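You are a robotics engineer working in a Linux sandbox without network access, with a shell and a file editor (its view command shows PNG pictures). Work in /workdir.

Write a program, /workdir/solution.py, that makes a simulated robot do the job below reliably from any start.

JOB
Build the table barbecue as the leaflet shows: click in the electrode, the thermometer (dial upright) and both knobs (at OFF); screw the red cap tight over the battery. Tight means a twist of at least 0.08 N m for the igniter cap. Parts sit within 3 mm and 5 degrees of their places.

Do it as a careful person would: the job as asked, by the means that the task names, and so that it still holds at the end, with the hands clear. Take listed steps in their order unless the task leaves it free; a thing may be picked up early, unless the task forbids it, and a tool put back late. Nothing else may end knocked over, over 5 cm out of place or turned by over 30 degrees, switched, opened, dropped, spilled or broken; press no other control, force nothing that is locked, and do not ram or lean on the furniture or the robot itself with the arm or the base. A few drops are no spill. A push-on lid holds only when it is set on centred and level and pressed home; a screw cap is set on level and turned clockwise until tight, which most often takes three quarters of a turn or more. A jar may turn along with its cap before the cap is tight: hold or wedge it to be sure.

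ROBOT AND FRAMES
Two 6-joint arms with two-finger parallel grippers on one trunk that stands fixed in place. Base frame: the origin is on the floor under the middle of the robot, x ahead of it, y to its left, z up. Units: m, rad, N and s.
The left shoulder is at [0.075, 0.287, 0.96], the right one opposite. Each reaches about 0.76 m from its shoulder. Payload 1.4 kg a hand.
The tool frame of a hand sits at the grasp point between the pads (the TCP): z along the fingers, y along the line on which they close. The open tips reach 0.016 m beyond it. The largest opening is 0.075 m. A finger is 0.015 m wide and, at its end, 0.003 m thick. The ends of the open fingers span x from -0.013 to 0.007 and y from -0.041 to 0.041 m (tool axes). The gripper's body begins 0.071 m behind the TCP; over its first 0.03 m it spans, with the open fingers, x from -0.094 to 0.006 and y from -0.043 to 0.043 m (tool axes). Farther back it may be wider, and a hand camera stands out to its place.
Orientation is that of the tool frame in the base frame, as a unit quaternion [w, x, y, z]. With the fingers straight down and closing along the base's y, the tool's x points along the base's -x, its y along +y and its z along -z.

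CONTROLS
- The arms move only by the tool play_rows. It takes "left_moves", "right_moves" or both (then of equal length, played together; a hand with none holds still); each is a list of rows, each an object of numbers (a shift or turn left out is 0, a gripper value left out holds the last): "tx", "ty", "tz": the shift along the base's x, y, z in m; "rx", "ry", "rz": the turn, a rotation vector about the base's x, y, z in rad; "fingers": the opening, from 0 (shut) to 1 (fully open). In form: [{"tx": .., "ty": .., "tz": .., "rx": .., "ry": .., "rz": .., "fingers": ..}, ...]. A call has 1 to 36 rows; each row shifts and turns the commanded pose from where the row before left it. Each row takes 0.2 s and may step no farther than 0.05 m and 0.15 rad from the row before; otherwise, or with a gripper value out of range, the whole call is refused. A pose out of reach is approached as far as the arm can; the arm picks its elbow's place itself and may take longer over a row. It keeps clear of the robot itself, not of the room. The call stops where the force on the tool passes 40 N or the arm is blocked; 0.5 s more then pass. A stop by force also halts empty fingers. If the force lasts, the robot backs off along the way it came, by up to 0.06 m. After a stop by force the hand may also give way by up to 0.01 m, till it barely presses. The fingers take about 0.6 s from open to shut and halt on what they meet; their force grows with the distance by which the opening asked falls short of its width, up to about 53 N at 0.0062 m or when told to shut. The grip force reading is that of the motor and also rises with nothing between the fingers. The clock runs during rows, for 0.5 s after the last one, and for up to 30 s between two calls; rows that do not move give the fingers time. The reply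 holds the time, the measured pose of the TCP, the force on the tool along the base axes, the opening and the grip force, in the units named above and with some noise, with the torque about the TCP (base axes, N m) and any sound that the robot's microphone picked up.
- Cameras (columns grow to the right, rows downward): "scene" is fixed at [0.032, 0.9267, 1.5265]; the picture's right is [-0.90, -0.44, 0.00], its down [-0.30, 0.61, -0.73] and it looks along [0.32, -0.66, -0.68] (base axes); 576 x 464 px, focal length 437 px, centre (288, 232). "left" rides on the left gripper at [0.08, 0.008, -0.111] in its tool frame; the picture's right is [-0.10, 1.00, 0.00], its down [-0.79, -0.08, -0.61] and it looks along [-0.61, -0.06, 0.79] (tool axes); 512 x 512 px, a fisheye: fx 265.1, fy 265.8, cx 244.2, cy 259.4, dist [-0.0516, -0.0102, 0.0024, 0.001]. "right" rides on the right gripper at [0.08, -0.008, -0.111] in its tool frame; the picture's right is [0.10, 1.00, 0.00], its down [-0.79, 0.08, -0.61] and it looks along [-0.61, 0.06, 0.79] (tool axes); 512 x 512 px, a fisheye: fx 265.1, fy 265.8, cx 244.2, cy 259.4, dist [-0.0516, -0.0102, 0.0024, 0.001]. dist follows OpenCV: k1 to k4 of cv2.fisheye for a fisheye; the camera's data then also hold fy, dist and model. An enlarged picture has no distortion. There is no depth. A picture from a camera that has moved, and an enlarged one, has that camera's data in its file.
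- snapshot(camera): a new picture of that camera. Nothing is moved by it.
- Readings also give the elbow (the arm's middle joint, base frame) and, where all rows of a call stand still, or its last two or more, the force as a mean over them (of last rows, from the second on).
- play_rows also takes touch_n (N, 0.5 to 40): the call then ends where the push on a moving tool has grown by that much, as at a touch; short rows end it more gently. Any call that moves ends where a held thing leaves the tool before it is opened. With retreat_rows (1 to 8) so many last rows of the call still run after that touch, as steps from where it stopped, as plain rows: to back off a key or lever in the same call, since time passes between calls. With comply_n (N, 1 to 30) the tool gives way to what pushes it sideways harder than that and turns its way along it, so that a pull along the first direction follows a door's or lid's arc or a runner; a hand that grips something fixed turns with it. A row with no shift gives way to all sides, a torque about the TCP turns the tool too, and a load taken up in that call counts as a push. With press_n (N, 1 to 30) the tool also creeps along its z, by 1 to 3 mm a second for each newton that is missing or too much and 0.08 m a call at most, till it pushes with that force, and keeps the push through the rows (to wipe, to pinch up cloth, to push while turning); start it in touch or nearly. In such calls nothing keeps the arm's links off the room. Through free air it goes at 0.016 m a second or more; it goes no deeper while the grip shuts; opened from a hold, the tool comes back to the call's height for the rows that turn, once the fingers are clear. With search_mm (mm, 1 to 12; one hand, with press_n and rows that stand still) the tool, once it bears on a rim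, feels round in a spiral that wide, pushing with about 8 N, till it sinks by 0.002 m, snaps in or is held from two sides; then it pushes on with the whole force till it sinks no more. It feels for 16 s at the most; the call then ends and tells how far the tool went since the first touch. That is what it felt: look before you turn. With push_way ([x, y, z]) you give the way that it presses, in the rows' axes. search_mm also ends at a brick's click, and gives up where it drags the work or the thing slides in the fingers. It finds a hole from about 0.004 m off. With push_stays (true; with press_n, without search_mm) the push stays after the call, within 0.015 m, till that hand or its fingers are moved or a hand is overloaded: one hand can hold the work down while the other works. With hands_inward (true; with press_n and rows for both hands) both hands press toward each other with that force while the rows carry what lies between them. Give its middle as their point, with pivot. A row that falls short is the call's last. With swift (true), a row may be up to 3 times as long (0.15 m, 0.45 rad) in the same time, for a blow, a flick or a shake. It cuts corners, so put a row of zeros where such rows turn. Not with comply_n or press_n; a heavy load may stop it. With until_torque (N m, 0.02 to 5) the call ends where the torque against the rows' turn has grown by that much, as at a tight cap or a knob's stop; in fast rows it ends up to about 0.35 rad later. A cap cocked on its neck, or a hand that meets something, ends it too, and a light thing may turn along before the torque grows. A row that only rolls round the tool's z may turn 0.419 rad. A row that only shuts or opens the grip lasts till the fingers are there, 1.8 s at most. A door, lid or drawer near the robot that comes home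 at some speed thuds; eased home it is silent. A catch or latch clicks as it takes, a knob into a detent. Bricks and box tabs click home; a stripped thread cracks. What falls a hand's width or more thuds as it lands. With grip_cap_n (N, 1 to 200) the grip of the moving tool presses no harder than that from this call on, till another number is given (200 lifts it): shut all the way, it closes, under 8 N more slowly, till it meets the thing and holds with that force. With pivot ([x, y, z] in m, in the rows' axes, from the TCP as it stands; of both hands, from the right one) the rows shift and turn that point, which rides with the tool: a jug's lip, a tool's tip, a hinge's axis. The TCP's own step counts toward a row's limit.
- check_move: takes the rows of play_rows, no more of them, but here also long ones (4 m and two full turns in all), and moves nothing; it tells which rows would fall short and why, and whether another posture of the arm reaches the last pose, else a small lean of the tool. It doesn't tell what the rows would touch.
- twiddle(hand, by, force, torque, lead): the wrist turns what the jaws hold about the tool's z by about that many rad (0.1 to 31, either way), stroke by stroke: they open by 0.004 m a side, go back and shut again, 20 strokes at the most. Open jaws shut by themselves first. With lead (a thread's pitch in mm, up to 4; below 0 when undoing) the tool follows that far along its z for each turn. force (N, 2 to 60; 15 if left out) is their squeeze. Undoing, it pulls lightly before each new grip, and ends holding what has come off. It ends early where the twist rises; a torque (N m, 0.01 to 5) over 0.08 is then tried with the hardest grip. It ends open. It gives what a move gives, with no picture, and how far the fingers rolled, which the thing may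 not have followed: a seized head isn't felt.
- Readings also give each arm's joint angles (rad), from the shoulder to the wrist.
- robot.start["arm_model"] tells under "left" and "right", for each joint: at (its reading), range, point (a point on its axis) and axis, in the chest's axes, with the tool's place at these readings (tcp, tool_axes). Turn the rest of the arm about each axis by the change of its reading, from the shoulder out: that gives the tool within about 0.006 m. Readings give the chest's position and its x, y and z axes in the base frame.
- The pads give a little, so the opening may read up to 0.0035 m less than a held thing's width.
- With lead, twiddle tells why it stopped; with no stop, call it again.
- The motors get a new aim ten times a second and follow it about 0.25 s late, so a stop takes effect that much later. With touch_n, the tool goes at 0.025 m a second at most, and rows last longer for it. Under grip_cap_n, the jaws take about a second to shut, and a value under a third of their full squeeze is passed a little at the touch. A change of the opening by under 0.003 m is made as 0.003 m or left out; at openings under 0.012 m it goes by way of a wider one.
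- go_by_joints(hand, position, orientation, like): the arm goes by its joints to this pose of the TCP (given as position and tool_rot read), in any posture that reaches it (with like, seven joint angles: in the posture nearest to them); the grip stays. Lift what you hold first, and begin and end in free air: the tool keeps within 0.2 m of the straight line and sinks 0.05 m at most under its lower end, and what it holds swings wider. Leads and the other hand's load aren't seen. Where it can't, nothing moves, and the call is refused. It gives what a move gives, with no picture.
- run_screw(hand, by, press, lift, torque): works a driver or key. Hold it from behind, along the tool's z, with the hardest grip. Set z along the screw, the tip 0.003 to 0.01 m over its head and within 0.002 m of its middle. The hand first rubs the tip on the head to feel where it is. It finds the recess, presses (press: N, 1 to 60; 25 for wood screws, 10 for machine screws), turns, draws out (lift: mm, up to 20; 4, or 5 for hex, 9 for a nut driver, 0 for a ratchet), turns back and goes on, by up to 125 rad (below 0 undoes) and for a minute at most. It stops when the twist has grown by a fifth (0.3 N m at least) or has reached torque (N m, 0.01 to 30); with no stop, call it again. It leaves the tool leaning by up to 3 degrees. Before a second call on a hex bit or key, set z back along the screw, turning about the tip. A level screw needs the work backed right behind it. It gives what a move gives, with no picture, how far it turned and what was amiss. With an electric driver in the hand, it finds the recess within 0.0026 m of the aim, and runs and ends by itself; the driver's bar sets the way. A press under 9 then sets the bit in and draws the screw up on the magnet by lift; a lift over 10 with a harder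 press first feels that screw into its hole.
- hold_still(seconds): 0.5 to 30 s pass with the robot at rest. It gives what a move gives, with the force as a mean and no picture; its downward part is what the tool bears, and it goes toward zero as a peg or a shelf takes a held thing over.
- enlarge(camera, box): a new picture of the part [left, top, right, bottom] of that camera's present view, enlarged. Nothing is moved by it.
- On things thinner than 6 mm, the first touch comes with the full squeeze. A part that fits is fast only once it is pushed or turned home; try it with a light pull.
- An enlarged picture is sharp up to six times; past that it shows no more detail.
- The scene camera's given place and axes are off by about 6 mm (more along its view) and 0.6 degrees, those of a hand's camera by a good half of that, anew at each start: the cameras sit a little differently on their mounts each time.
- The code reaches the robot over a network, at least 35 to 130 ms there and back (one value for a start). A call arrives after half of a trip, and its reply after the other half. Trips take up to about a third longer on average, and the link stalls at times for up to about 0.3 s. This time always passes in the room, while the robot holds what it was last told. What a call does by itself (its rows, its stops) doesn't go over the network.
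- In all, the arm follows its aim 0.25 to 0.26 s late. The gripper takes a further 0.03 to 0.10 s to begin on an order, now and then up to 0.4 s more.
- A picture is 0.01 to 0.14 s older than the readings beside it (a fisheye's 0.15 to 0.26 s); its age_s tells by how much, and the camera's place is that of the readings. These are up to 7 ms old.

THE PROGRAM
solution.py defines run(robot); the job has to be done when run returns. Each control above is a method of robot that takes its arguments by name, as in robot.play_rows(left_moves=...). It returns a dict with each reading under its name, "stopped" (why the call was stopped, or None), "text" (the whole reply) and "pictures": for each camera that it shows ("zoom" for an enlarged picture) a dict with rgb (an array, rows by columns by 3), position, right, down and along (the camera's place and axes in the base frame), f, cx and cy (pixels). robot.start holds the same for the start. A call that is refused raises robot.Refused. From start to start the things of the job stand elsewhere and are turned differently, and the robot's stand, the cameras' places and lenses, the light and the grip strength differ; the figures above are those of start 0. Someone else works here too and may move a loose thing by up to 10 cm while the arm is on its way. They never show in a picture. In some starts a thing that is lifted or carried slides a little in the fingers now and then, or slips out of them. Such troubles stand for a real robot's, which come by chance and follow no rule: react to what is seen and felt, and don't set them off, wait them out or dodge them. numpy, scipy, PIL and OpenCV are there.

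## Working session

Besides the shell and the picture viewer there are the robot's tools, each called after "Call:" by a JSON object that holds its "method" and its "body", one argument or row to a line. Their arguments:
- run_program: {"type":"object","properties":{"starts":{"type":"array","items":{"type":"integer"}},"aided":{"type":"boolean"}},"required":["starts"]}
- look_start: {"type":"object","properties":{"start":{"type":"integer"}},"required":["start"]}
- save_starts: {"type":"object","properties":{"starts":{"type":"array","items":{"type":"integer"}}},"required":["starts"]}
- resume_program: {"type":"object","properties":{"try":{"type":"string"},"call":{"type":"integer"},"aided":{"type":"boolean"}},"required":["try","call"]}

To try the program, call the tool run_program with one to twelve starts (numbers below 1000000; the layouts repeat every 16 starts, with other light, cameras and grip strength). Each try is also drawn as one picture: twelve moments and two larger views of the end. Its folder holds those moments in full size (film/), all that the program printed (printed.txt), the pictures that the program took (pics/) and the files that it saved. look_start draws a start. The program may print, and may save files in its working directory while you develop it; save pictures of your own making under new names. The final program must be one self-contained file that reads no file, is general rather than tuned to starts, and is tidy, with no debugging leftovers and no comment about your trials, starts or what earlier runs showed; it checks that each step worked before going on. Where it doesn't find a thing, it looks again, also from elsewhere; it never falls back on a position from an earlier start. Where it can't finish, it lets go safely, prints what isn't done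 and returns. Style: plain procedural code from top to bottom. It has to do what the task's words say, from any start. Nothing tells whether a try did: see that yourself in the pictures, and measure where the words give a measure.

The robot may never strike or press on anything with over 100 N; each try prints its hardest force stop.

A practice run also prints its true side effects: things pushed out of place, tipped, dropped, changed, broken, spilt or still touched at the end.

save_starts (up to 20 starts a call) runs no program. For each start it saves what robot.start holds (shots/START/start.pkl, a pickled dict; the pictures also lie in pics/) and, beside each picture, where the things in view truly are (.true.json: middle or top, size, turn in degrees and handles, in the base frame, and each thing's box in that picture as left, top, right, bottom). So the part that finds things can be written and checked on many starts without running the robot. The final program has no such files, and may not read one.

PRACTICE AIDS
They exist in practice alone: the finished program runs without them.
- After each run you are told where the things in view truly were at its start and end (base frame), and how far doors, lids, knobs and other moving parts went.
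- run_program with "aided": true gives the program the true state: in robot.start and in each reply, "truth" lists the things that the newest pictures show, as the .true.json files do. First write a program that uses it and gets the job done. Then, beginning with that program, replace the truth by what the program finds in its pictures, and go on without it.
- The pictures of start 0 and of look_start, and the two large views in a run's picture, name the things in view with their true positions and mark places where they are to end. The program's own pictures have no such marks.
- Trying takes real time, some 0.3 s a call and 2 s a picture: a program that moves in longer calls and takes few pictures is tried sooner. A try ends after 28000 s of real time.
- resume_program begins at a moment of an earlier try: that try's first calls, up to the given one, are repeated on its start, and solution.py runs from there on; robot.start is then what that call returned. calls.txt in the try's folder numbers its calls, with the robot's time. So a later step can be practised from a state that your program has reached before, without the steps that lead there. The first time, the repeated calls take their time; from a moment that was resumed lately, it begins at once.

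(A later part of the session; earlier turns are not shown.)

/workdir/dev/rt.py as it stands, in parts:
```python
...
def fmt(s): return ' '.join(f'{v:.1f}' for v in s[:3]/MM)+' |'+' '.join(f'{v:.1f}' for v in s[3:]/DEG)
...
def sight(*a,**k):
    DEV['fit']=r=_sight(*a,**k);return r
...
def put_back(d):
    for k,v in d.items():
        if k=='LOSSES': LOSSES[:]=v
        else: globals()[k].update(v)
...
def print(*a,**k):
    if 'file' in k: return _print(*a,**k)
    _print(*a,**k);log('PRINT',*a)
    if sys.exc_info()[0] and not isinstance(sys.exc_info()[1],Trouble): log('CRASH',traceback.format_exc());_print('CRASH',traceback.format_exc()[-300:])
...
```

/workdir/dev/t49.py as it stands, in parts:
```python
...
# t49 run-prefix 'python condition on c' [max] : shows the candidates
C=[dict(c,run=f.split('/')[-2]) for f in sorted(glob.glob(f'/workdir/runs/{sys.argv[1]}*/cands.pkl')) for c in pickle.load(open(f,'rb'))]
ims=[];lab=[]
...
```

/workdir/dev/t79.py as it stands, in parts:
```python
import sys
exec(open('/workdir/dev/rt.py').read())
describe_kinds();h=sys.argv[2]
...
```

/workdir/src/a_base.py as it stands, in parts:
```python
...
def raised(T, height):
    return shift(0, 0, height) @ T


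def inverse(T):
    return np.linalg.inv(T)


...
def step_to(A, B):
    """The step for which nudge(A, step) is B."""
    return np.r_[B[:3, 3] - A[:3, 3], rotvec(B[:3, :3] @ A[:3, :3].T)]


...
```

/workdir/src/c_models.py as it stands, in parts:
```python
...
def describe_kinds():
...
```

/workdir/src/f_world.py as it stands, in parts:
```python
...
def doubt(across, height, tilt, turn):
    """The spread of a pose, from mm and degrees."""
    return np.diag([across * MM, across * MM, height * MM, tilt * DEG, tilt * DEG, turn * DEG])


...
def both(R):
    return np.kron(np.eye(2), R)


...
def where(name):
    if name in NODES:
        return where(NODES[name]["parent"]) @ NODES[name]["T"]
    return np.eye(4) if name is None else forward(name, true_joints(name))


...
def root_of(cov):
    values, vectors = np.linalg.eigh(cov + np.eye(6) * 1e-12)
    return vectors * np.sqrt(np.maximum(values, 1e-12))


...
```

View /workdir/v/a.png

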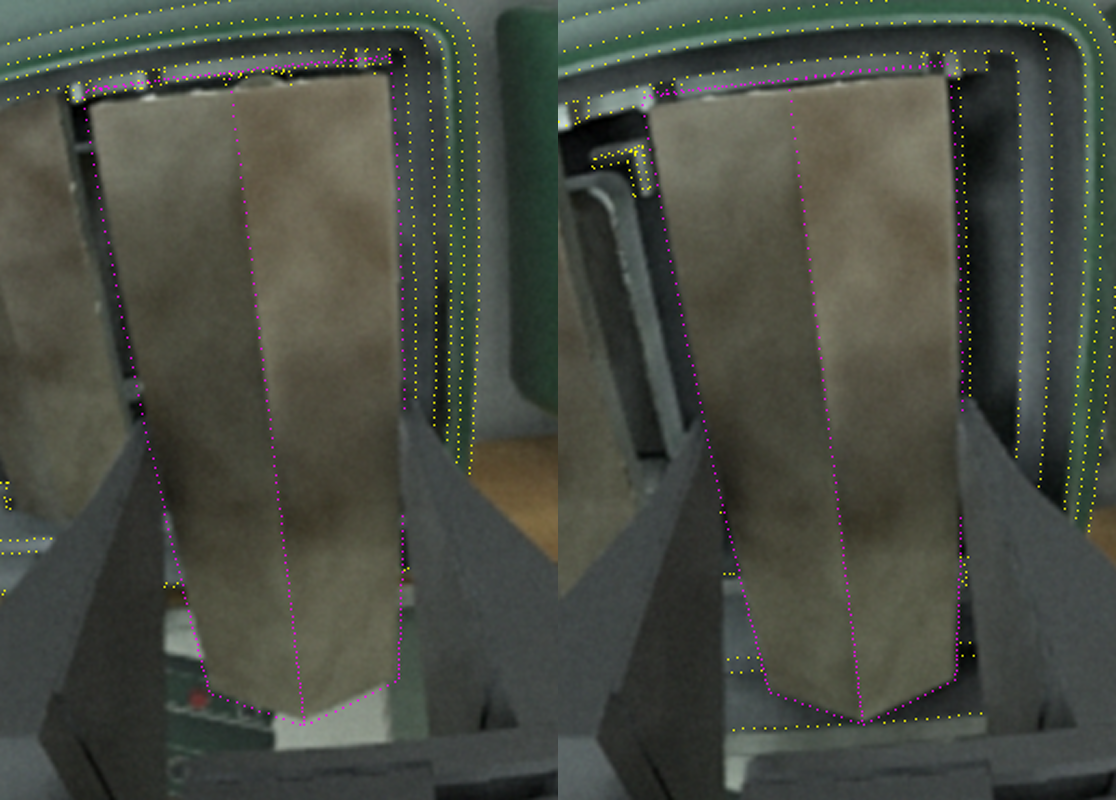

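```bash
cd /workdir; cat > dev/t80.py <<'EOF'
import sys
exec(open('/workdir/dev/rt.py').read())
describe_kinds();name=sys.argv[2]
for n in sys.argv[3:]:
    l,st=pickle.load(open(glob.glob(f'runs/{sys.argv[1]}*')[0]+f'/ov/{int(n):04d}.pkl','rb'));put_back(pickle.loads(st));h=l['hand'];node=NODES[name]
    B=inverse(where('firebox'));turn=both(where(h)[:3,:3]);T0=where(name)
    r=sight(name,l,T0,doubt(.3,.3,.3,.3),1);print(n,'  tight %.2f %d'%(r['score'],r['count']),fmt(step_to(B@T0,B@r['T'])))
    W=np.c_[turn@node['wander']*(.4,1,.4,.5,.7,.5),np.r_[0,0,.003,0,0,0]];W=root_of(W@W.T)
    for d in(0,3,6,9):
        r=sight(name,l,raised(T0,-d*MM),W,1);print('   ',d,'%.2f %d'%(r['score'],r['count']),fmt(step_to(B@T0,B@r['T'])))
EOF
python dev/t80.py 051_start70 "tent 2" 470 473 475 480 509;  W=170 ./lg 051_start70 750 775 | grep -v " > " | head -40
```

```text
470   tight 0.74 168 -0.2 0.2 -0.5 |-0.3 -0.0 -0.2
    0 0.73 169 -0.1 0.2 -0.6 |-0.3 -0.0 -0.3
    3 0.74 169 -0.1 0.3 -0.6 |-0.2 -0.0 -0.2
    6 0.73 169 -0.1 0.3 -0.7 |-0.2 -0.0 -0.3
    9 0.73 169 -0.1 0.3 -0.7 |-0.2 -0.1 -0.3
473   tight 0.54 169 -0.1 -0.8 -0.8 |0.5 0.1 0.3
    0 0.66 170 -0.0 -1.2 -3.5 |-1.2 0.2 0.3
    3 0.66 170 -0.0 -1.2 -3.5 |-1.2 0.2 0.3
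    6 0.66 170 -0.0 -1.2 -3.5 |-1.2 0.2 0.3
    9 0.66 170 -0.0 -1.2 -3.6 |-1.1 0.2 0.3
475   tight 0.59 171 -0.2 1.5 -1.3 |-1.0 0.4 0.0
    0 0.68 168 -0.2 2.1 -2.8 |-0.5 0.7 -0.0
    3 0.68 168 -0.2 2.1 -2.9 |-0.4 0.8 -0.0
    6 0.68 167 -0.2 2.0 -2.9 |-0.4 0.7 -0.0
    9 0.68 168 -0.2 2.1 -2.9 |-0.4 0.7 -0.0
480   tight 0.73 171 -0.1 1.3 -0.4 |-0.4 0.3 0.0
    0 0.73 172 -0.1 1.5 -0.8 |-0.2 0.4 0.0
    3 0.74 171 -0.1 1.5 -0.8 |-0.2 0.4 0.0
    6 0.74 171 -0.1 1.5 -0.8 |-0.2 0.4 0.0
    9 0.74 171 -0.1 1.5 -0.9 |-0.2 0.4 0.0
509   tight 0.69 138 0.0 0.1 0.0 |0.2 -0.0 -0.0
    0 0.69 138 0.0 0.1 0.3 |0.8 -0.0 0.0
    3 0.70 137 0.0 0.1 0.2 |0.7 -0.0 0.0
    6 0.69 138 0.0 0.1 0.2 |0.7 -0.0 0.0
    9 0.69 138 0.0 0.1 0.1 |0.7 -0.0 0.0
 751 1127 see grate 2 751 Z True 0.61 747 0.1 1.3 0.3 |0.3 0.0 -0.1
 751 1127 home_in 0 calls [-0.7 0.5 1.5] -> [-0.7 0.5 1.5] rot [-0.2 0.3 -0.]
 754 1132 lower 3 calls [-0.7 0.5 13.5] -> [-1.4 -1. -0.1] rot [-0.8 1.3 -0.5]
 758 1136 see grate 2 758 Z True 0.56 715 -0.2 0.1 0.4 |0.8 0.1 0.4
 758 1136 held -1.4 0.1 -0.7 |-0.8 -1.3 -0.4
 758 1136 friction [0.6 4.4 1. 5. 4.4 4.2] [1. 2.8 0.9 5. 4.2 4.5]
 758 1136 SAVE took grate 2 real 861
 758 1136 FEED_IN grate 2 roll 0
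 758 1136 TRAVEL left [432. 192. 917.] tilt 1
 761 1144 see firebox 761 W True 0.56 409 -2.5 0.7 -0.4 |0.1 0.3 0.1
 761 1144 see grate 2 761 W True 0.55 744 -0.7 0.0 -2.0 |-0.1 -0.8 -0.1
 761 1144 SEAT grate 2 believed 1.1 0.9 58.6 |0.5 -0.7 -0.4 true [0.4 0.9 50.5] tilt 0 yaw -180
 763 1150 see firebox 763 W True 0.58 371 -1.3 -0.4 -0.4 |-0.1 0.2 -0.0
 763 1150 see grate 2 763 W True 0.57 738 -1.2 0.1 -0.8 |0.2 -0.6 -0.0
 763 1150 SEAT grate 2 believed -1.2 -0.4 29.8 |0.9 0.7 0.1 true [-1.6 1.8 24.5] tilt 0 yaw -180
 765 1155 home_in 2 calls [-0.4 1.2 -2.7] -> [0.3 -0.5 0.7] rot [0.2 0.2 -0.3]
 766 1155 see firebox 766 W True 0.62 353 -1.4 0.4 -0.2 |0.0 0.2 0.0
 766 1155 see grate 2 766 W True 0.51 741 0.2 -0.0 -0.6 |0.1 0.1 -0.0
 766 1155 SEAT grate 2 believed 0.7 1.6 32.8 |-0.0 0.3 -0.4 true [0.3 2.9 26.5] tilt 0 yaw -180
 766 1155 home_in 0 calls [1.5 -0.8 0.3] -> [1.5 -0.8 0.3] rot [0.3 0. -0.4]
 768 1159 see firebox 768 W True 0.68 291 0.5 -0.3 0.2 |-0.1 -0.1 0.1
 768 1159 see grate 2 768 W True 0.56 741 0.2 -0.0 -0.5 |0.1 0.2 -0.0
 768 1159 SEAT grate 2 believed 0.5 -0.6 25.5 |0.3 -0.0 0.1 true [0.4 0.9 20.5] tilt 0 yaw -180
 771 1165 home_in 3 calls [-0.7 -0.5 1.5] -> [-0.2 -0.5 0.1] rot [-0.1 0.2 0.3]
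 772 1165 see firebox 772 W True 0.66 331 -0.6 0.2 -0.0 |0.0 0.1 0.0
 772 1165 see grate 2 772 W True 0.57 740 0.2 -0.0 -0.4 |0.0 0.1 -0.0
 772 1165 SEAT grate 2 believed 0.6 0.4 23.8 |-0.1 -0.1 0.2 true [0.4 1.9 18.5] tilt 0 yaw -180
 775 1172 home_in 3 calls [0.4 -0.7 -0.2] -> [0.5 0.4 0.3] rot [-0.1 0. 0.5]
```

```bash
cd /workdir; python dev/t80.py 051_start70 "grate 2" 758 761 763 768 772;  W=170 ./lg 051_start60 640 680 | grep -v " > " | head -40
```

```text
758   tight 0.56 716 -0.1 -0.9 0.9 |-0.0 0.4 0.4
    0 0.56 711 -0.2 -0.9 1.5 |-0.2 0.6 0.4
    3 0.56 715 -0.2 -0.9 1.5 |-0.2 0.6 0.4
    6 0.56 715 -0.2 -1.0 1.5 |-0.2 0.6 0.4
    9 0.56 712 -0.2 -0.9 1.5 |-0.2 0.6 0.4
761   tight 0.35 716 -0.1 -0.8 0.1 |0.2 -0.2 -0.2
    0 0.57 740 0.3 -1.0 -7.8 |0.6 -0.2 -0.3
    3 0.56 739 0.3 -1.0 -7.8 |0.6 -0.2 -0.3
    6 0.57 738 0.3 -1.1 -7.8 |0.6 -0.1 -0.3
    9 0.57 738 0.3 -1.1 -7.9 |0.6 -0.1 -0.3
763   tight 0.30 728 0.2 -0.3 -0.5 |0.1 -0.3 0.0
    0 0.55 739 0.2 -0.6 -5.8 |-0.2 0.4 -0.1
    3 0.55 739 0.2 -0.6 -5.8 |-0.2 0.4 -0.1
    6 0.55 739 0.2 -0.6 -5.9 |-0.2 0.4 -0.1
    9 0.55 739 0.2 -0.6 -5.9 |-0.2 0.4 -0.1
768   tight 0.44 736 -0.1 -0.1 -2.0 |0.6 0.7 0.0
    0 0.56 738 0.2 -0.4 -4.1 |-0.5 0.2 -0.1
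    3 0.55 737 0.2 -0.4 -4.2 |-0.5 0.2 -0.1
    6 0.56 737 0.2 -0.4 -4.2 |-0.5 0.2 -0.1
    9 0.55 743 0.2 0.6 -4.3 |-0.6 0.2 -0.1
772   tight 0.46 738 -0.0 0.1 -2.0 |0.6 0.6 0.0
    0 0.54 751 0.2 -0.0 -3.9 |-0.6 0.1 -0.1
    3 0.54 752 0.3 -0.0 -4.0 |-0.6 0.1 -0.1
    6 0.54 752 0.3 -0.0 -4.0 |-0.6 0.1 -0.1
    9 0.54 750 0.3 -0.0 -4.0 |-0.6 0.1 -0.1
 640 936 see grate 1 640 Z True 0.62 788 -0.4 -0.0 0.8 |-0.1 -0.2 0.4
 640 936 held -0.7 -0.0 0.1 |0.1 -1.0 -0.4
 640 936 friction [0.6 3.5 1.9 6.1 4.1 2.6] [0.8 3.1 1. 5. 4.2 4.5]
 640 936 SAVE took grate 1 real 648
 640 936 FEED_IN grate 1 roll 0
 640 936 TRAVEL left [450. 322. 917.] tilt 1
 643 942 see firebox 643 W True 0.66 439 -3.2 1.8 -1.1 |0.2 0.5 0.1
 643 942 see grate 1 643 W True 0.59 761 -0.8 0.1 0.4 |0.2 0.0 0.0
 643 942 SEAT grate 1 believed 3.4 1.5 65.1 |0.4 -0.7 -0.6 true [3.1 0.4 65.5] tilt 0 yaw -180
 645 947 see firebox 645 W True 0.61 438 -1.7 0.5 -0.6 |0.1 0.3 0.0
 645 947 see grate 1 645 W True 0.55 777 -4.3 0.3 0.8 |-0.3 -0.4 -0.0
 645 947 SEAT grate 1 believed -1.9 -1.1 32.5 |1.0 0.2 -0.1 true [-2.1 2. 32.5] tilt 0 yaw -180
 647 952 home_in 2 calls [-1. 1.9 -0.] -> [-0.8 0.7 0.4] rot [0.3 0.5 -0.2]
 648 952 see firebox 648 W True 0.68 432 -2.0 -0.3 -0.3 |-0.0 0.3 0.0
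 648 952 see grate 1 648 W True 0.54 784 -0.8 0.1 0.8 |-0.1 -0.1 -0.0
 648 952 SEAT grate 1 believed -1.1 -0.4 34.1 |-0.1 0.3 -0.3 true [-1.2 3. 32.5] tilt 0 yaw -180
 648 952 home_in 0 calls [-0.3 1.1 1.6] -> [-0.3 1.1 1.6] rot [0.3 0.1 -0.3]
 650 955 see firebox 650 W True 0.68 419 -0.9 -0.4 0.0 |-0.0 0.1 -0.0
 650 955 see grate 1 650 W True 0.56 788 -0.3 0.0 0.3 |0.0 -0.0 0.0
 650 955 SEAT grate 1 believed -0.8 0.6 25.2 |0.1 0.1 -0.2 true [-1.3 4. 23.5] tilt 0 yaw -180
 653 961 home_in 3 calls [0.6 0.7 1.2] -> [0.7 -1.1 0.1] rot [0.1 -0.4 -0.1]
 654 961 see firebox 654 W True 0.66 420 -0.4 -0.2 0.1 |-0.0 0.0 -0.0
 654 961 see grate 1 654 W True 0.52 755 -0.3 0.0 0.2 |0.0 -0.0 0.0
 654 961 SEAT grate 1 believed 0.8 0.7 24.3 |0.5 0.1 -0.1 true [0.7 5.2 22.5] tilt 0 yaw -180
 657 967 home_in 3 calls [0.7 -0.9 0.3] -> [0.2 -0.4 -0.2] rot [0.1 -0.4 0.1]
 658 967 see firebox 658 W True 0.67 420 -1.3 0.4 -0.5 |0.1 0.2 0.0
 658 967 see grate 1 658 W True 0.54 759 -0.3 0.0 0.2 |-0.0 -0.1 -0.0
 658 967 SEAT grate 1 believed 0.5 0.9 24.4 |0.7 0.1 0.1 true [0.7 5.2 23.5] tilt 0 yaw -179
 661 973 home_in 3 calls [0.8 -0.6 0.4] -> [1.2 0.4 0.5] rot [0. -0.8 0.3]
 662 973 see firebox 662 W True 0.66 412 1.0 0.3 0.2 |0.1 -0.1 0.1
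 662 973 see grate 1 662 W True 0.54 792 -0.1 0.0 0.1 |-0.0 -0.0 -0.0
 662 973 SEAT grate 1 believed -0.3 0.5 24.3 |0.7 0.0 0.2 true [-0.3 5.1 23.5] tilt 0 yaw -179
 662 973 home_in 0 calls [0.5 0.2 0.3] -> [0.5 0.2 0.3] rot [-0. -0.7 0.2]
 666 981 lower 4 calls [0.5 0.2 28.3] -> [-1.2 -0.4 23.6] rot [-0.2 0.4 0.2]
 667 981 see firebox 667 W True 0.69 399 -0.1 -0.2 0.1 |-0.0 -0.0 -0.1
 667 981 see grate 1 667 W True 0.53 810 0.1 0.0 -0.1 |-0.0 -0.1 -0.0
 667 981 SEAT grate 1 believed 0.3 -1.1 19.3 |-0.3 -0.3 0.2 true [-0.2 3.1 17.5] tilt 0 yaw -179
 669 985 see firebox 669 W True 0.66 434 -0.6 -0.3 0.0 |-0.0 0.1 -0.0
 669 985 see grate 1 669 W False 0.52 768 0.0 0.0 0.0 |0.0 0.0 0.0
 669 985 SEAT grate 1 believed 0.3 -0.2 20.4 |1.7 -0.4 0.1 true [-0.3 5.1 18.5] tilt 0 yaw -179
```

```bash
cd /workdir && wc -l src/*.py && cp -r src bak/src_051
```

```text
   108 src/a_base.py
   110 src/b_mesh.py
   247 src/c_models.py
   192 src/d_fit.py
    85 src/e_arm.py
   225 src/f_world.py
   300 src/g_motion.py
   167 src/h_sight.py
   418 src/i_find.py
   128 src/i_gone.py
   324 src/j_plan.py
   326 src/k_handle.py
   101 src/l_turn.py
   241 src/m_job.py
  2972 total
```

```bash
cd /workdir && cat src/h_sight.py src/f_world.py
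```

```text
# ---------------------------------------------------------------- looking at things that are known

KNOCKED = doubt(7, 0, 0, 2)
GAZE = np.array([-0.17, 0, 0.985])
PLATE_MESH = solid([block(30, 0, 125, 430, 780, 840, "hand")])
LINK_MESH = solid([block(0, 0, 36, 36, -30, 290, "hand")])


def picture(hand, around=None):
    """A new picture of a hand's camera, enlarged about these points if any are given."""
    camera = hand + " camera"
    pixels = project(ARMS[hand]["lens"], carry(inverse(where(camera)), around if around is not None else np.zeros((1, 3))))
    middle, half = (pixels.max(0) + pixels.min(0)) / 2, max(np.ptp(pixels, axis=0).max() / 2 + 10, 45)
    if around is None or half > 150:
        lens = RIG["robot"].snapshot(camera=hand)["pictures"][hand]
    else:
        box = np.r_[np.clip(middle - half, 0, 472), np.clip(middle + half, 40, 512)]
        lens = RIG["robot"].enlarge(camera=hand, box=[int(v) for v in box])["pictures"]["zoom"] | {"box": box}
    return dict(lens, hand=hand, q=ARMS[hand]["q"], gap=ARMS[hand]["gap"])


def in_the_way(*apart):
    """The meshes that may hide something, with their poses."""
    meshes = [(kind_of(name)["mesh"], where(name)) for name in things() if name not in apart] + [(PLATE_MESH, np.eye(4))]
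    for hand in HANDS:
        q = true_joints(hand)
        joints, swing = arm_chain(hand, q)[0], rot_z(SIDE[hand] * q[0])
        meshes += [(hand_at(ARMS[hand]["gap"])["mesh"], where(hand)), (LINK_MESH, pose(swing @ rot_y(q[1]), joints[1])),
                   (LINK_MESH, pose(swing @ rot_y(q[1] + q[2]), joints[2]) @ shift(-0.06, 0, 0))]
    return meshes


def outlook(name, lens):
    """Where a picture was taken from and what may hide a thing in it; for a picture that was kept, as it was then."""
    return lens.get("outlook") or (where(lens["hand"] + " camera"), in_the_way(name))


def mesh_error(name, camera):
    """A mesh that is a little too large or too small is seen at a wrong distance."""
    return np.c_[doubt(0.15, 0.15, 0.15, 0.15), np.r_[0.012 * (middle_of(name) - where(camera)[:3, 3]), 0, 0, 0]]


def sight(name, lens, T, spread, tries, enough=0.58):
    """Fits a thing to a picture, from this pose and then from others about it, without changing the belief."""
    (C, others), facts = outlook(name, lens), kind_of(name)

    def better(result):
        return result if result["score"] > best["score"] + 0.005 and result["count"] > 0.6 * first["count"] else best

    best = first = fit(lens, C, facts["mesh"], T, spread, others)
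    if tries == 1 or first["count"] < 40:
        return best
    for step in np.random.default_rng(0).standard_normal((tries - 1, 6)) @ spread.T:
        if best["score"] < enough:
            best = better(fit(lens, C, facts["mesh"], nudge(T, step), spread * 0.7, others))
    for _ in range(3):
        before = best
        for echo in facts["echoes"]:
            best = better(fit(lens, C, facts["mesh"], best["T"] @ echo, spread * 0.3, others, 2))
        if best is before:
            break
    return best


def wanderings(name, boldness, score):
    """The ways in which a thing may have moved unnoticed, each with the gain in score and the number of edge points
    that it takes to show it. A held thing swings between the pads more readily than it slides; the firebox stays
    where it is unless it is knocked."""
    wander = NODES[name]["wander"] * boldness
    if holder_of(name):
        return [(1.5 * wander[:, 4:5], 0.05, 50), (wander, 0.11, 100 * (kind_of(name)["shell"]["high"][1] > 0.03))]
    knocked = [(KNOCKED, 0.1, 150)] if name == "firebox" and score < 0.58 else []
    return [(wander, 0.06 if NODES[name]["seat"] is None else 0.1, 0)] + knocked


def sunk(name, T):
    """Whether a seated thing at this pose would reach down into what it sits on."""
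    node = NODES[name]
    return node["seat"] is not None and carry(inverse(where(node["parent"]) @ node["seat"]) @ T,
                                              kind_of(name)["mesh"]["points"])[:, 2].min() < -1.8 * MM


def observe(name, lens, boldness=1.0, tries=5, least=0.45):
    """Corrects the belief by a thing in a picture; None if too little of it is in view, else whether it was there.

    Only a clearly better fit shows that the thing has wandered; then what was known of its pose is given up."""
    camera, turn = lens["hand"] + " camera", both(where(NODES[name]["parent"])[:3, :3])
    known, error = spread_against(name, camera), mesh_error(name, camera)
    cov = known @ known.T + error @ error.T
    result, wandered = sight(name, lens, where(name), root_of(cov), 1), None
    if result["count"] < 40:
        return None
    for wander, gain, count in wanderings(name, boldness, result["score"]) if result["score"] < 0.66 or tries > 9 else ():
        wide = sight(name, lens, where(name), root_of(cov + turn @ wander @ wander.T @ turn.T), tries, 0.58 if tries < 10 else 1)
        step = step_to(where(name), wide["T"])
        far = step @ wide["info"] @ np.linalg.solve(np.eye(6) + cov @ wide["info"], step) > 20
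        if wide["score"] > result["score"] + (gain if far else 0.01) and wide["count"] > 0.6 * result["count"]:
            if not far or wide["count"] > count and (wide["score"] > result["score"] + 0.2 or not sunk(name, wide["T"])):
                result, wandered = wide, wander if far else None
    if result["score"] < least * (0.8 if name == "hood" else 1):
        return False
    if wandered is not None:
        loosen(name, wandered)
    take_fit(name, camera, result, error)
    return True


def share_in_view(name, lens, meshes=None):
    """How much of a thing is in the picture and not behind these meshes, or else behind anything."""
    back, dots = inverse(where(lens["hand"] + " camera")), kind_of(name)["shell"]["dots"]
    X = carry(back @ where(name), dots[::1 + len(dots) // 60])
    depth = first_hits(unit(X), [(mesh, back @ T) for mesh, T in meshes or in_the_way(name)])[0]
    return np.mean(in_picture(lens, project(lens, X)) & (X[:, 2] > 0) & (depth > norm(X) - 5 * MM))


def take_bearings(lens):
    """Corrects the belief by the firebox; where that is not seen in its place, the arm's calibration is doubted.

    Tells whether it was there, or None if too little of it shows."""
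    hand, camera = lens["hand"], lens["hand"] + " camera"
    share = share_in_view("firebox", lens) if things("firebox") else 0
    if share < 0.15:
        return None
    if calibrated(hand):
        seen = observe("firebox", lens)
        if seen or share < 0.35:
            return seen or None
    kept, places = BELIEF["cov"].copy(), ARMS[hand]["places"][ZEROS]
    BELIEF["cov"][places, places] += (0.3 * ZERO_ERROR) ** 2
    loosen(camera, doubt(1, 1, 0.2, 0.2))
    if observe("firebox", lens, tries=16, least=0.5):
        return True
    BELIEF["cov"] = kept
    return False if share > 0.35 else None


def calibrated(hand):
    return bool(norm(spread_against("table", hand + " camera")[3:5]).max() < DEG)


def corners_of(name):
    body = kind_of(name)["shell"]
    return carry(where(name), np.stack(np.meshgrid(*zip(body["low"], body["high"])), -1).reshape(-1, 3))


def find_own_fingers(hand, lens):
    camera = hand + " camera"
    result = fit(lens, where(camera), solid(finger_pieces(ARMS[hand]["gap"])), where(hand),
                 spread_against(hand, camera), [(solid(WRIST_PIECES[:2]), where(hand))], 5)
    if result["score"] > 0.45:
        take_fit(hand, camera, result, doubt(0.3, 0.3, 0.3, 0.3))
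    return result["score"]


def view_of(hand, point, turn=0.0, distances=(0.3, 0.26, 0.22, 0.34)):
    """A free pose of the tool from which its camera sees this point, as nearly from above as may be."""
    bodies = obstacles() + [(SLAB, raised(where("table"), 0.11))]
    heading = np.arctan2(*(point - arm_base(hand))[1::-1]) + turn
    for pitch, distance in itertools.product(np.arange(0, 1, 0.1), distances):
        R = pointing(heading, pitch)
        T = pose(R, point - R @ (ARMS[hand]["mount"][:3, 3] + distance * GAZE))
        q = joints_for(hand, T)
        if arm_room(hand, q) > 0.12 and clearance(arm_dots(hand, [q]), bodies, 0.04)[0] > 0.03:
            return T
    raise Trouble("no view of it")


# ---------------------------------------------------------------- what is believed: one Kalman filter over all frames
#
# Every node has a parent, a pose T in it and six places in the filter. An arm has eighteen: the zero error of each
# joint, the sag of three of them under the arm's weight, the present play in each, and the shift of its foot.

NODES = {}
BELIEF = {"cov": np.zeros((0, 0))}
ZERO_ERROR = np.array([0.5, 0.45, 0.6, 3.3, 1.7, 3.6]) * DEG
PLAY = np.array([0.07, 0.1, 0.12, 0.15, 0.15, 0.2]) * DEG
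BACKLASH = np.array([0.07, 0.06, 0.01, 0.02, 0.03, 0.02]) * DEG
GIVE = np.array([0.25, 0.05, 0, 0.1, 0, 0]) * DEG


def new_places(sigmas):
    old = len(BELIEF["cov"])
    BELIEF["cov"] = np.pad(BELIEF["cov"], (0, len(sigmas)))
    BELIEF["cov"][old:, old:] = np.diag(np.square(sigmas))
    return np.arange(old, old + len(sigmas))


def doubt(across, height, tilt, turn):
    """The spread of a pose, from mm and degrees."""
    return np.diag([across * MM, across * MM, height * MM, tilt * DEG, tilt * DEG, turn * DEG])


def set_node(name, parent, T, spread, **facts):
    """Enters a node, or gives it a new pose that owes nothing to its past."""
    node = NODES.setdefault(name, {})
    if "places" not in node:
        node["places"] = new_places(np.zeros(6))
    node.update(parent=parent, T=T, **facts)
    places = node["places"]
    BELIEF["cov"][places] = 0
    BELIEF["cov"][:, places] = 0
    loosen(name, spread)


def loosen(name, spread):
    places = NODES[name]["places"]
    BELIEF["cov"][np.ix_(places, places)] += spread @ spread.T


def note_pose(hand, read):
    """Enters the tool's pose as the motors tell it; what was learnt of the play in the joints fades as they move.

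    A link trails its motor by the backlash, and gives a little to the torque on it."""
    arm = ARMS[hand]
    q = joints_for(hand, shift(*arm["errors"][FOOT]) @ read)
    if np.isnan(q).any():
        q = arm["encoders"]
    moved = abs(q - arm.get("q", q))
    kept = np.exp(-moved.max() / 0.25 - moved / 0.08)
    play = arm["places"][SLOP]
    arm["errors"][SLOP] *= kept
    BELIEF["cov"][play] *= kept[:, None]
    BELIEF["cov"][:, play] *= kept
    BELIEF["cov"][play, play] += PLAY ** 2 * (1 - kept ** 2)
    arm["flank"] = np.clip(arm["flank"] + (q - arm.get("q", q)) / (0.1 * DEG), -1, 1)
    arm["twists"] = np.r_[arm["force"], arm["torque"]] @ joint_motion(hand, q, read[:3, 3])
    arm.update(q=q, lag=GIVE * arm["twists"] - BACKLASH * arm["flank"])


def note_readings(reply):
    for hand in HANDS:
        w, x, y, z = reply[hand + "_tool_rot"]
        ARMS[hand].update(read=pose(Rotation.from_quat([x, y, z, w]).as_matrix(), reply[hand + "_position"]),
                          encoders=np.delete(reply[hand + "_joint angles"], 2), gap=reply[hand + "_finger_gap"],
                          force=np.array(reply.get(hand + "_mean force", reply[hand + "_force"])),
                          torque=np.array(reply[hand + "_wrist_torque"]), squeeze=reply[hand + "_gripper_force"])
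        note_pose(hand, ARMS[hand]["read"])


def joint_errors(hand, q):
    """True less read joint angles at this posture, and their dependence on the arm's places in the filter."""
    points, axes, T = arm_chain(hand, q)
    weights = np.array([points[2], points[3], carry(T, [-0.04, 0, -0.13])])
    levers = np.cross(weights[None] - points[1:4, None], -UP) @ axes[1]
    sag = (levers * np.triu(np.ones((3, 3)))) @ [12, 10, 10] - [5, 4, 0]
    share = np.hstack([np.eye(6), np.eye(6)[:, 1:4] * sag, np.eye(6), np.zeros((6, 3))])
    return share @ ARMS[hand]["errors"] + ARMS[hand]["lag"], share


def true_joints(hand):
    return ARMS[hand]["q"] + joint_errors(hand, ARMS[hand]["q"])[0]


def lever(offset):
    """Carries a step over to a point that lies this far off."""
    L = np.eye(6)
    L[:3, 3:] = -skew(offset)
    return L


def both(R):
    return np.kron(np.eye(2), R)


def trace(name):
    """A node's pose in the base frame, and how it steps with each place of the filter."""
    J = np.zeros((6, len(BELIEF["cov"])))
    if name is None:
        return np.eye(4), J
    if name in ARMS:
        arm = ARMS[name]
        error, share = joint_errors(name, arm["q"])
        T = forward(name, arm["q"] + error)
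        J[:, arm["places"]] = joint_motion(name, arm["q"] + error, T[:3, 3]) @ share
        J[:3, arm["places"][FOOT]] = np.eye(3)
        return T, J
    node = NODES[name]
    P, J = trace(node["parent"])
    T = P @ node["T"]
    J = lever(T[:3, 3] - P[:3, 3]) @ J
    J[:, node["places"]] += both(P[:3, :3])
    return T, J


def where(name):
    if name in NODES:
        return where(NODES[name]["parent"]) @ NODES[name]["T"]
    return np.eye(4) if name is None else forward(name, true_joints(name))


def relative(name, base):
    """The pose of a node in the base frame, and how it steps against another node."""
    (T, J), (B, K) = trace(name), trace(base)
    return T, J - lever(T[:3, 3] - B[:3, 3]) @ K


def reparent(name, parent):
    node = NODES[name]
    T, H = relative(name, parent)
    back = inverse(where(parent))
    A = np.eye(len(BELIEF["cov"]))
    A[node["places"]] = both(back[:3, :3]) @ H
    BELIEF["cov"] = A @ BELIEF["cov"] @ A.T
    node.update(parent=parent, T=back @ T)


def root_of(cov):
    values, vectors = np.linalg.eigh(cov + np.eye(6) * 1e-12)
    return vectors * np.sqrt(np.maximum(values, 1e-12))


def apply_change(change):
    for node in NODES.values():
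        node["T"] = nudge(node["T"], change[node["places"]])
    for arm in ARMS.values():
        arm["errors"] += change[arm["places"]]


def absorb(name, base, found, info, pull=np.zeros(6)):
    """Takes in that a node stands at the pose found, if base stands where it is believed to, with this information."""
    P, before = BELIEF["cov"], where(base)
    total = np.zeros(len(P))
    for _ in range(3):
        T, H = relative(name, base)
        moved = where(base) @ inverse(before)
        turn = both(moved[:3, :3])
        now = turn @ info @ turn.T
        gain = P @ H.T @ np.linalg.inv(np.eye(6) + now @ H @ P @ H.T)
        change = gain @ (turn @ pull + now @ (step_to(T, moved @ found) + H @ total)) - total
        apply_change(change)
        total += change
    P = P - gain @ now @ H @ P
    BELIEF["cov"] = (P + P.T) / 2


def spread_against(name, base):
    H = relative(name, base)[1]
    return root_of(H @ BELIEF["cov"] @ H.T)


def take_fit(name, base, result, floor=doubt(0.2, 0.2, 0.15, 0.15)):
    """Absorbs a fit, but trusts it no further than the mesh is true."""
    damp = np.linalg.inv(np.eye(6) + result["info"] @ floor @ floor.T)
    absorb(name, base, result["T"], damp @ result["info"], damp @ result["pull"])


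def camera_pose(lens):
    axes = np.array([lens["right"], lens["down"], lens["along"]]).T
    return pose(Rotation.from_matrix(axes).as_matrix(), lens["position"])


def begin_belief(start):
    """Straight ahead of its shoulder a tool stands about where it is read, however far the joints are off."""
    for arm in ARMS.values():
        arm["places"] = new_places(np.r_[ZERO_ERROR, [0.1 * DEG] * 3, PLAY, [2.5 * MM] * 3])
    note_readings(start)
    for hand, arm in ARMS.items():
        ahead = arm_base(hand) + (0.32, 0, -0.06)
        motion = joint_motion(hand, joints_for(hand, pose(pointing(0), ahead)), ahead)
        A = np.eye(len(BELIEF["cov"]))
        A[np.ix_(arm["places"][FOOT], arm["places"][ZEROS])] = -motion[:3]
        BELIEF["cov"] = A @ BELIEF["cov"] @ A.T
        lens = start["pictures"][hand]
        arm.update(mount=inverse(arm["read"]) @ camera_pose(lens), lens=lens)
        set_node(hand + " camera", hand, arm["mount"], doubt(3.5, 3.5, 0.35, 0.35))
    set_node("table", None, shift(0, 0, 0.74), doubt(0, 5, 0, 0))


def things(*kinds):
    return [name for name, node in NODES.items() if "kind" in node and (not kinds or node["kind"] in kinds)]


def kind_of(name):
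    return KINDS[NODES[name]["kind"]]


def holder_of(name):
    return NODES[name]["parent"] if NODES[name]["parent"] in HANDS else None


def load_of(hand):
    return next((name for name in things() if holder_of(name) == hand), None)


def middle_of(name, T=None):
    return carry(where(name) if T is None else T, (kind_of(name)["shell"]["low"] + kind_of(name)["shell"]["high"]) / 2)


def table_height():
    return NODES["table"]["T"][2, 3]
```

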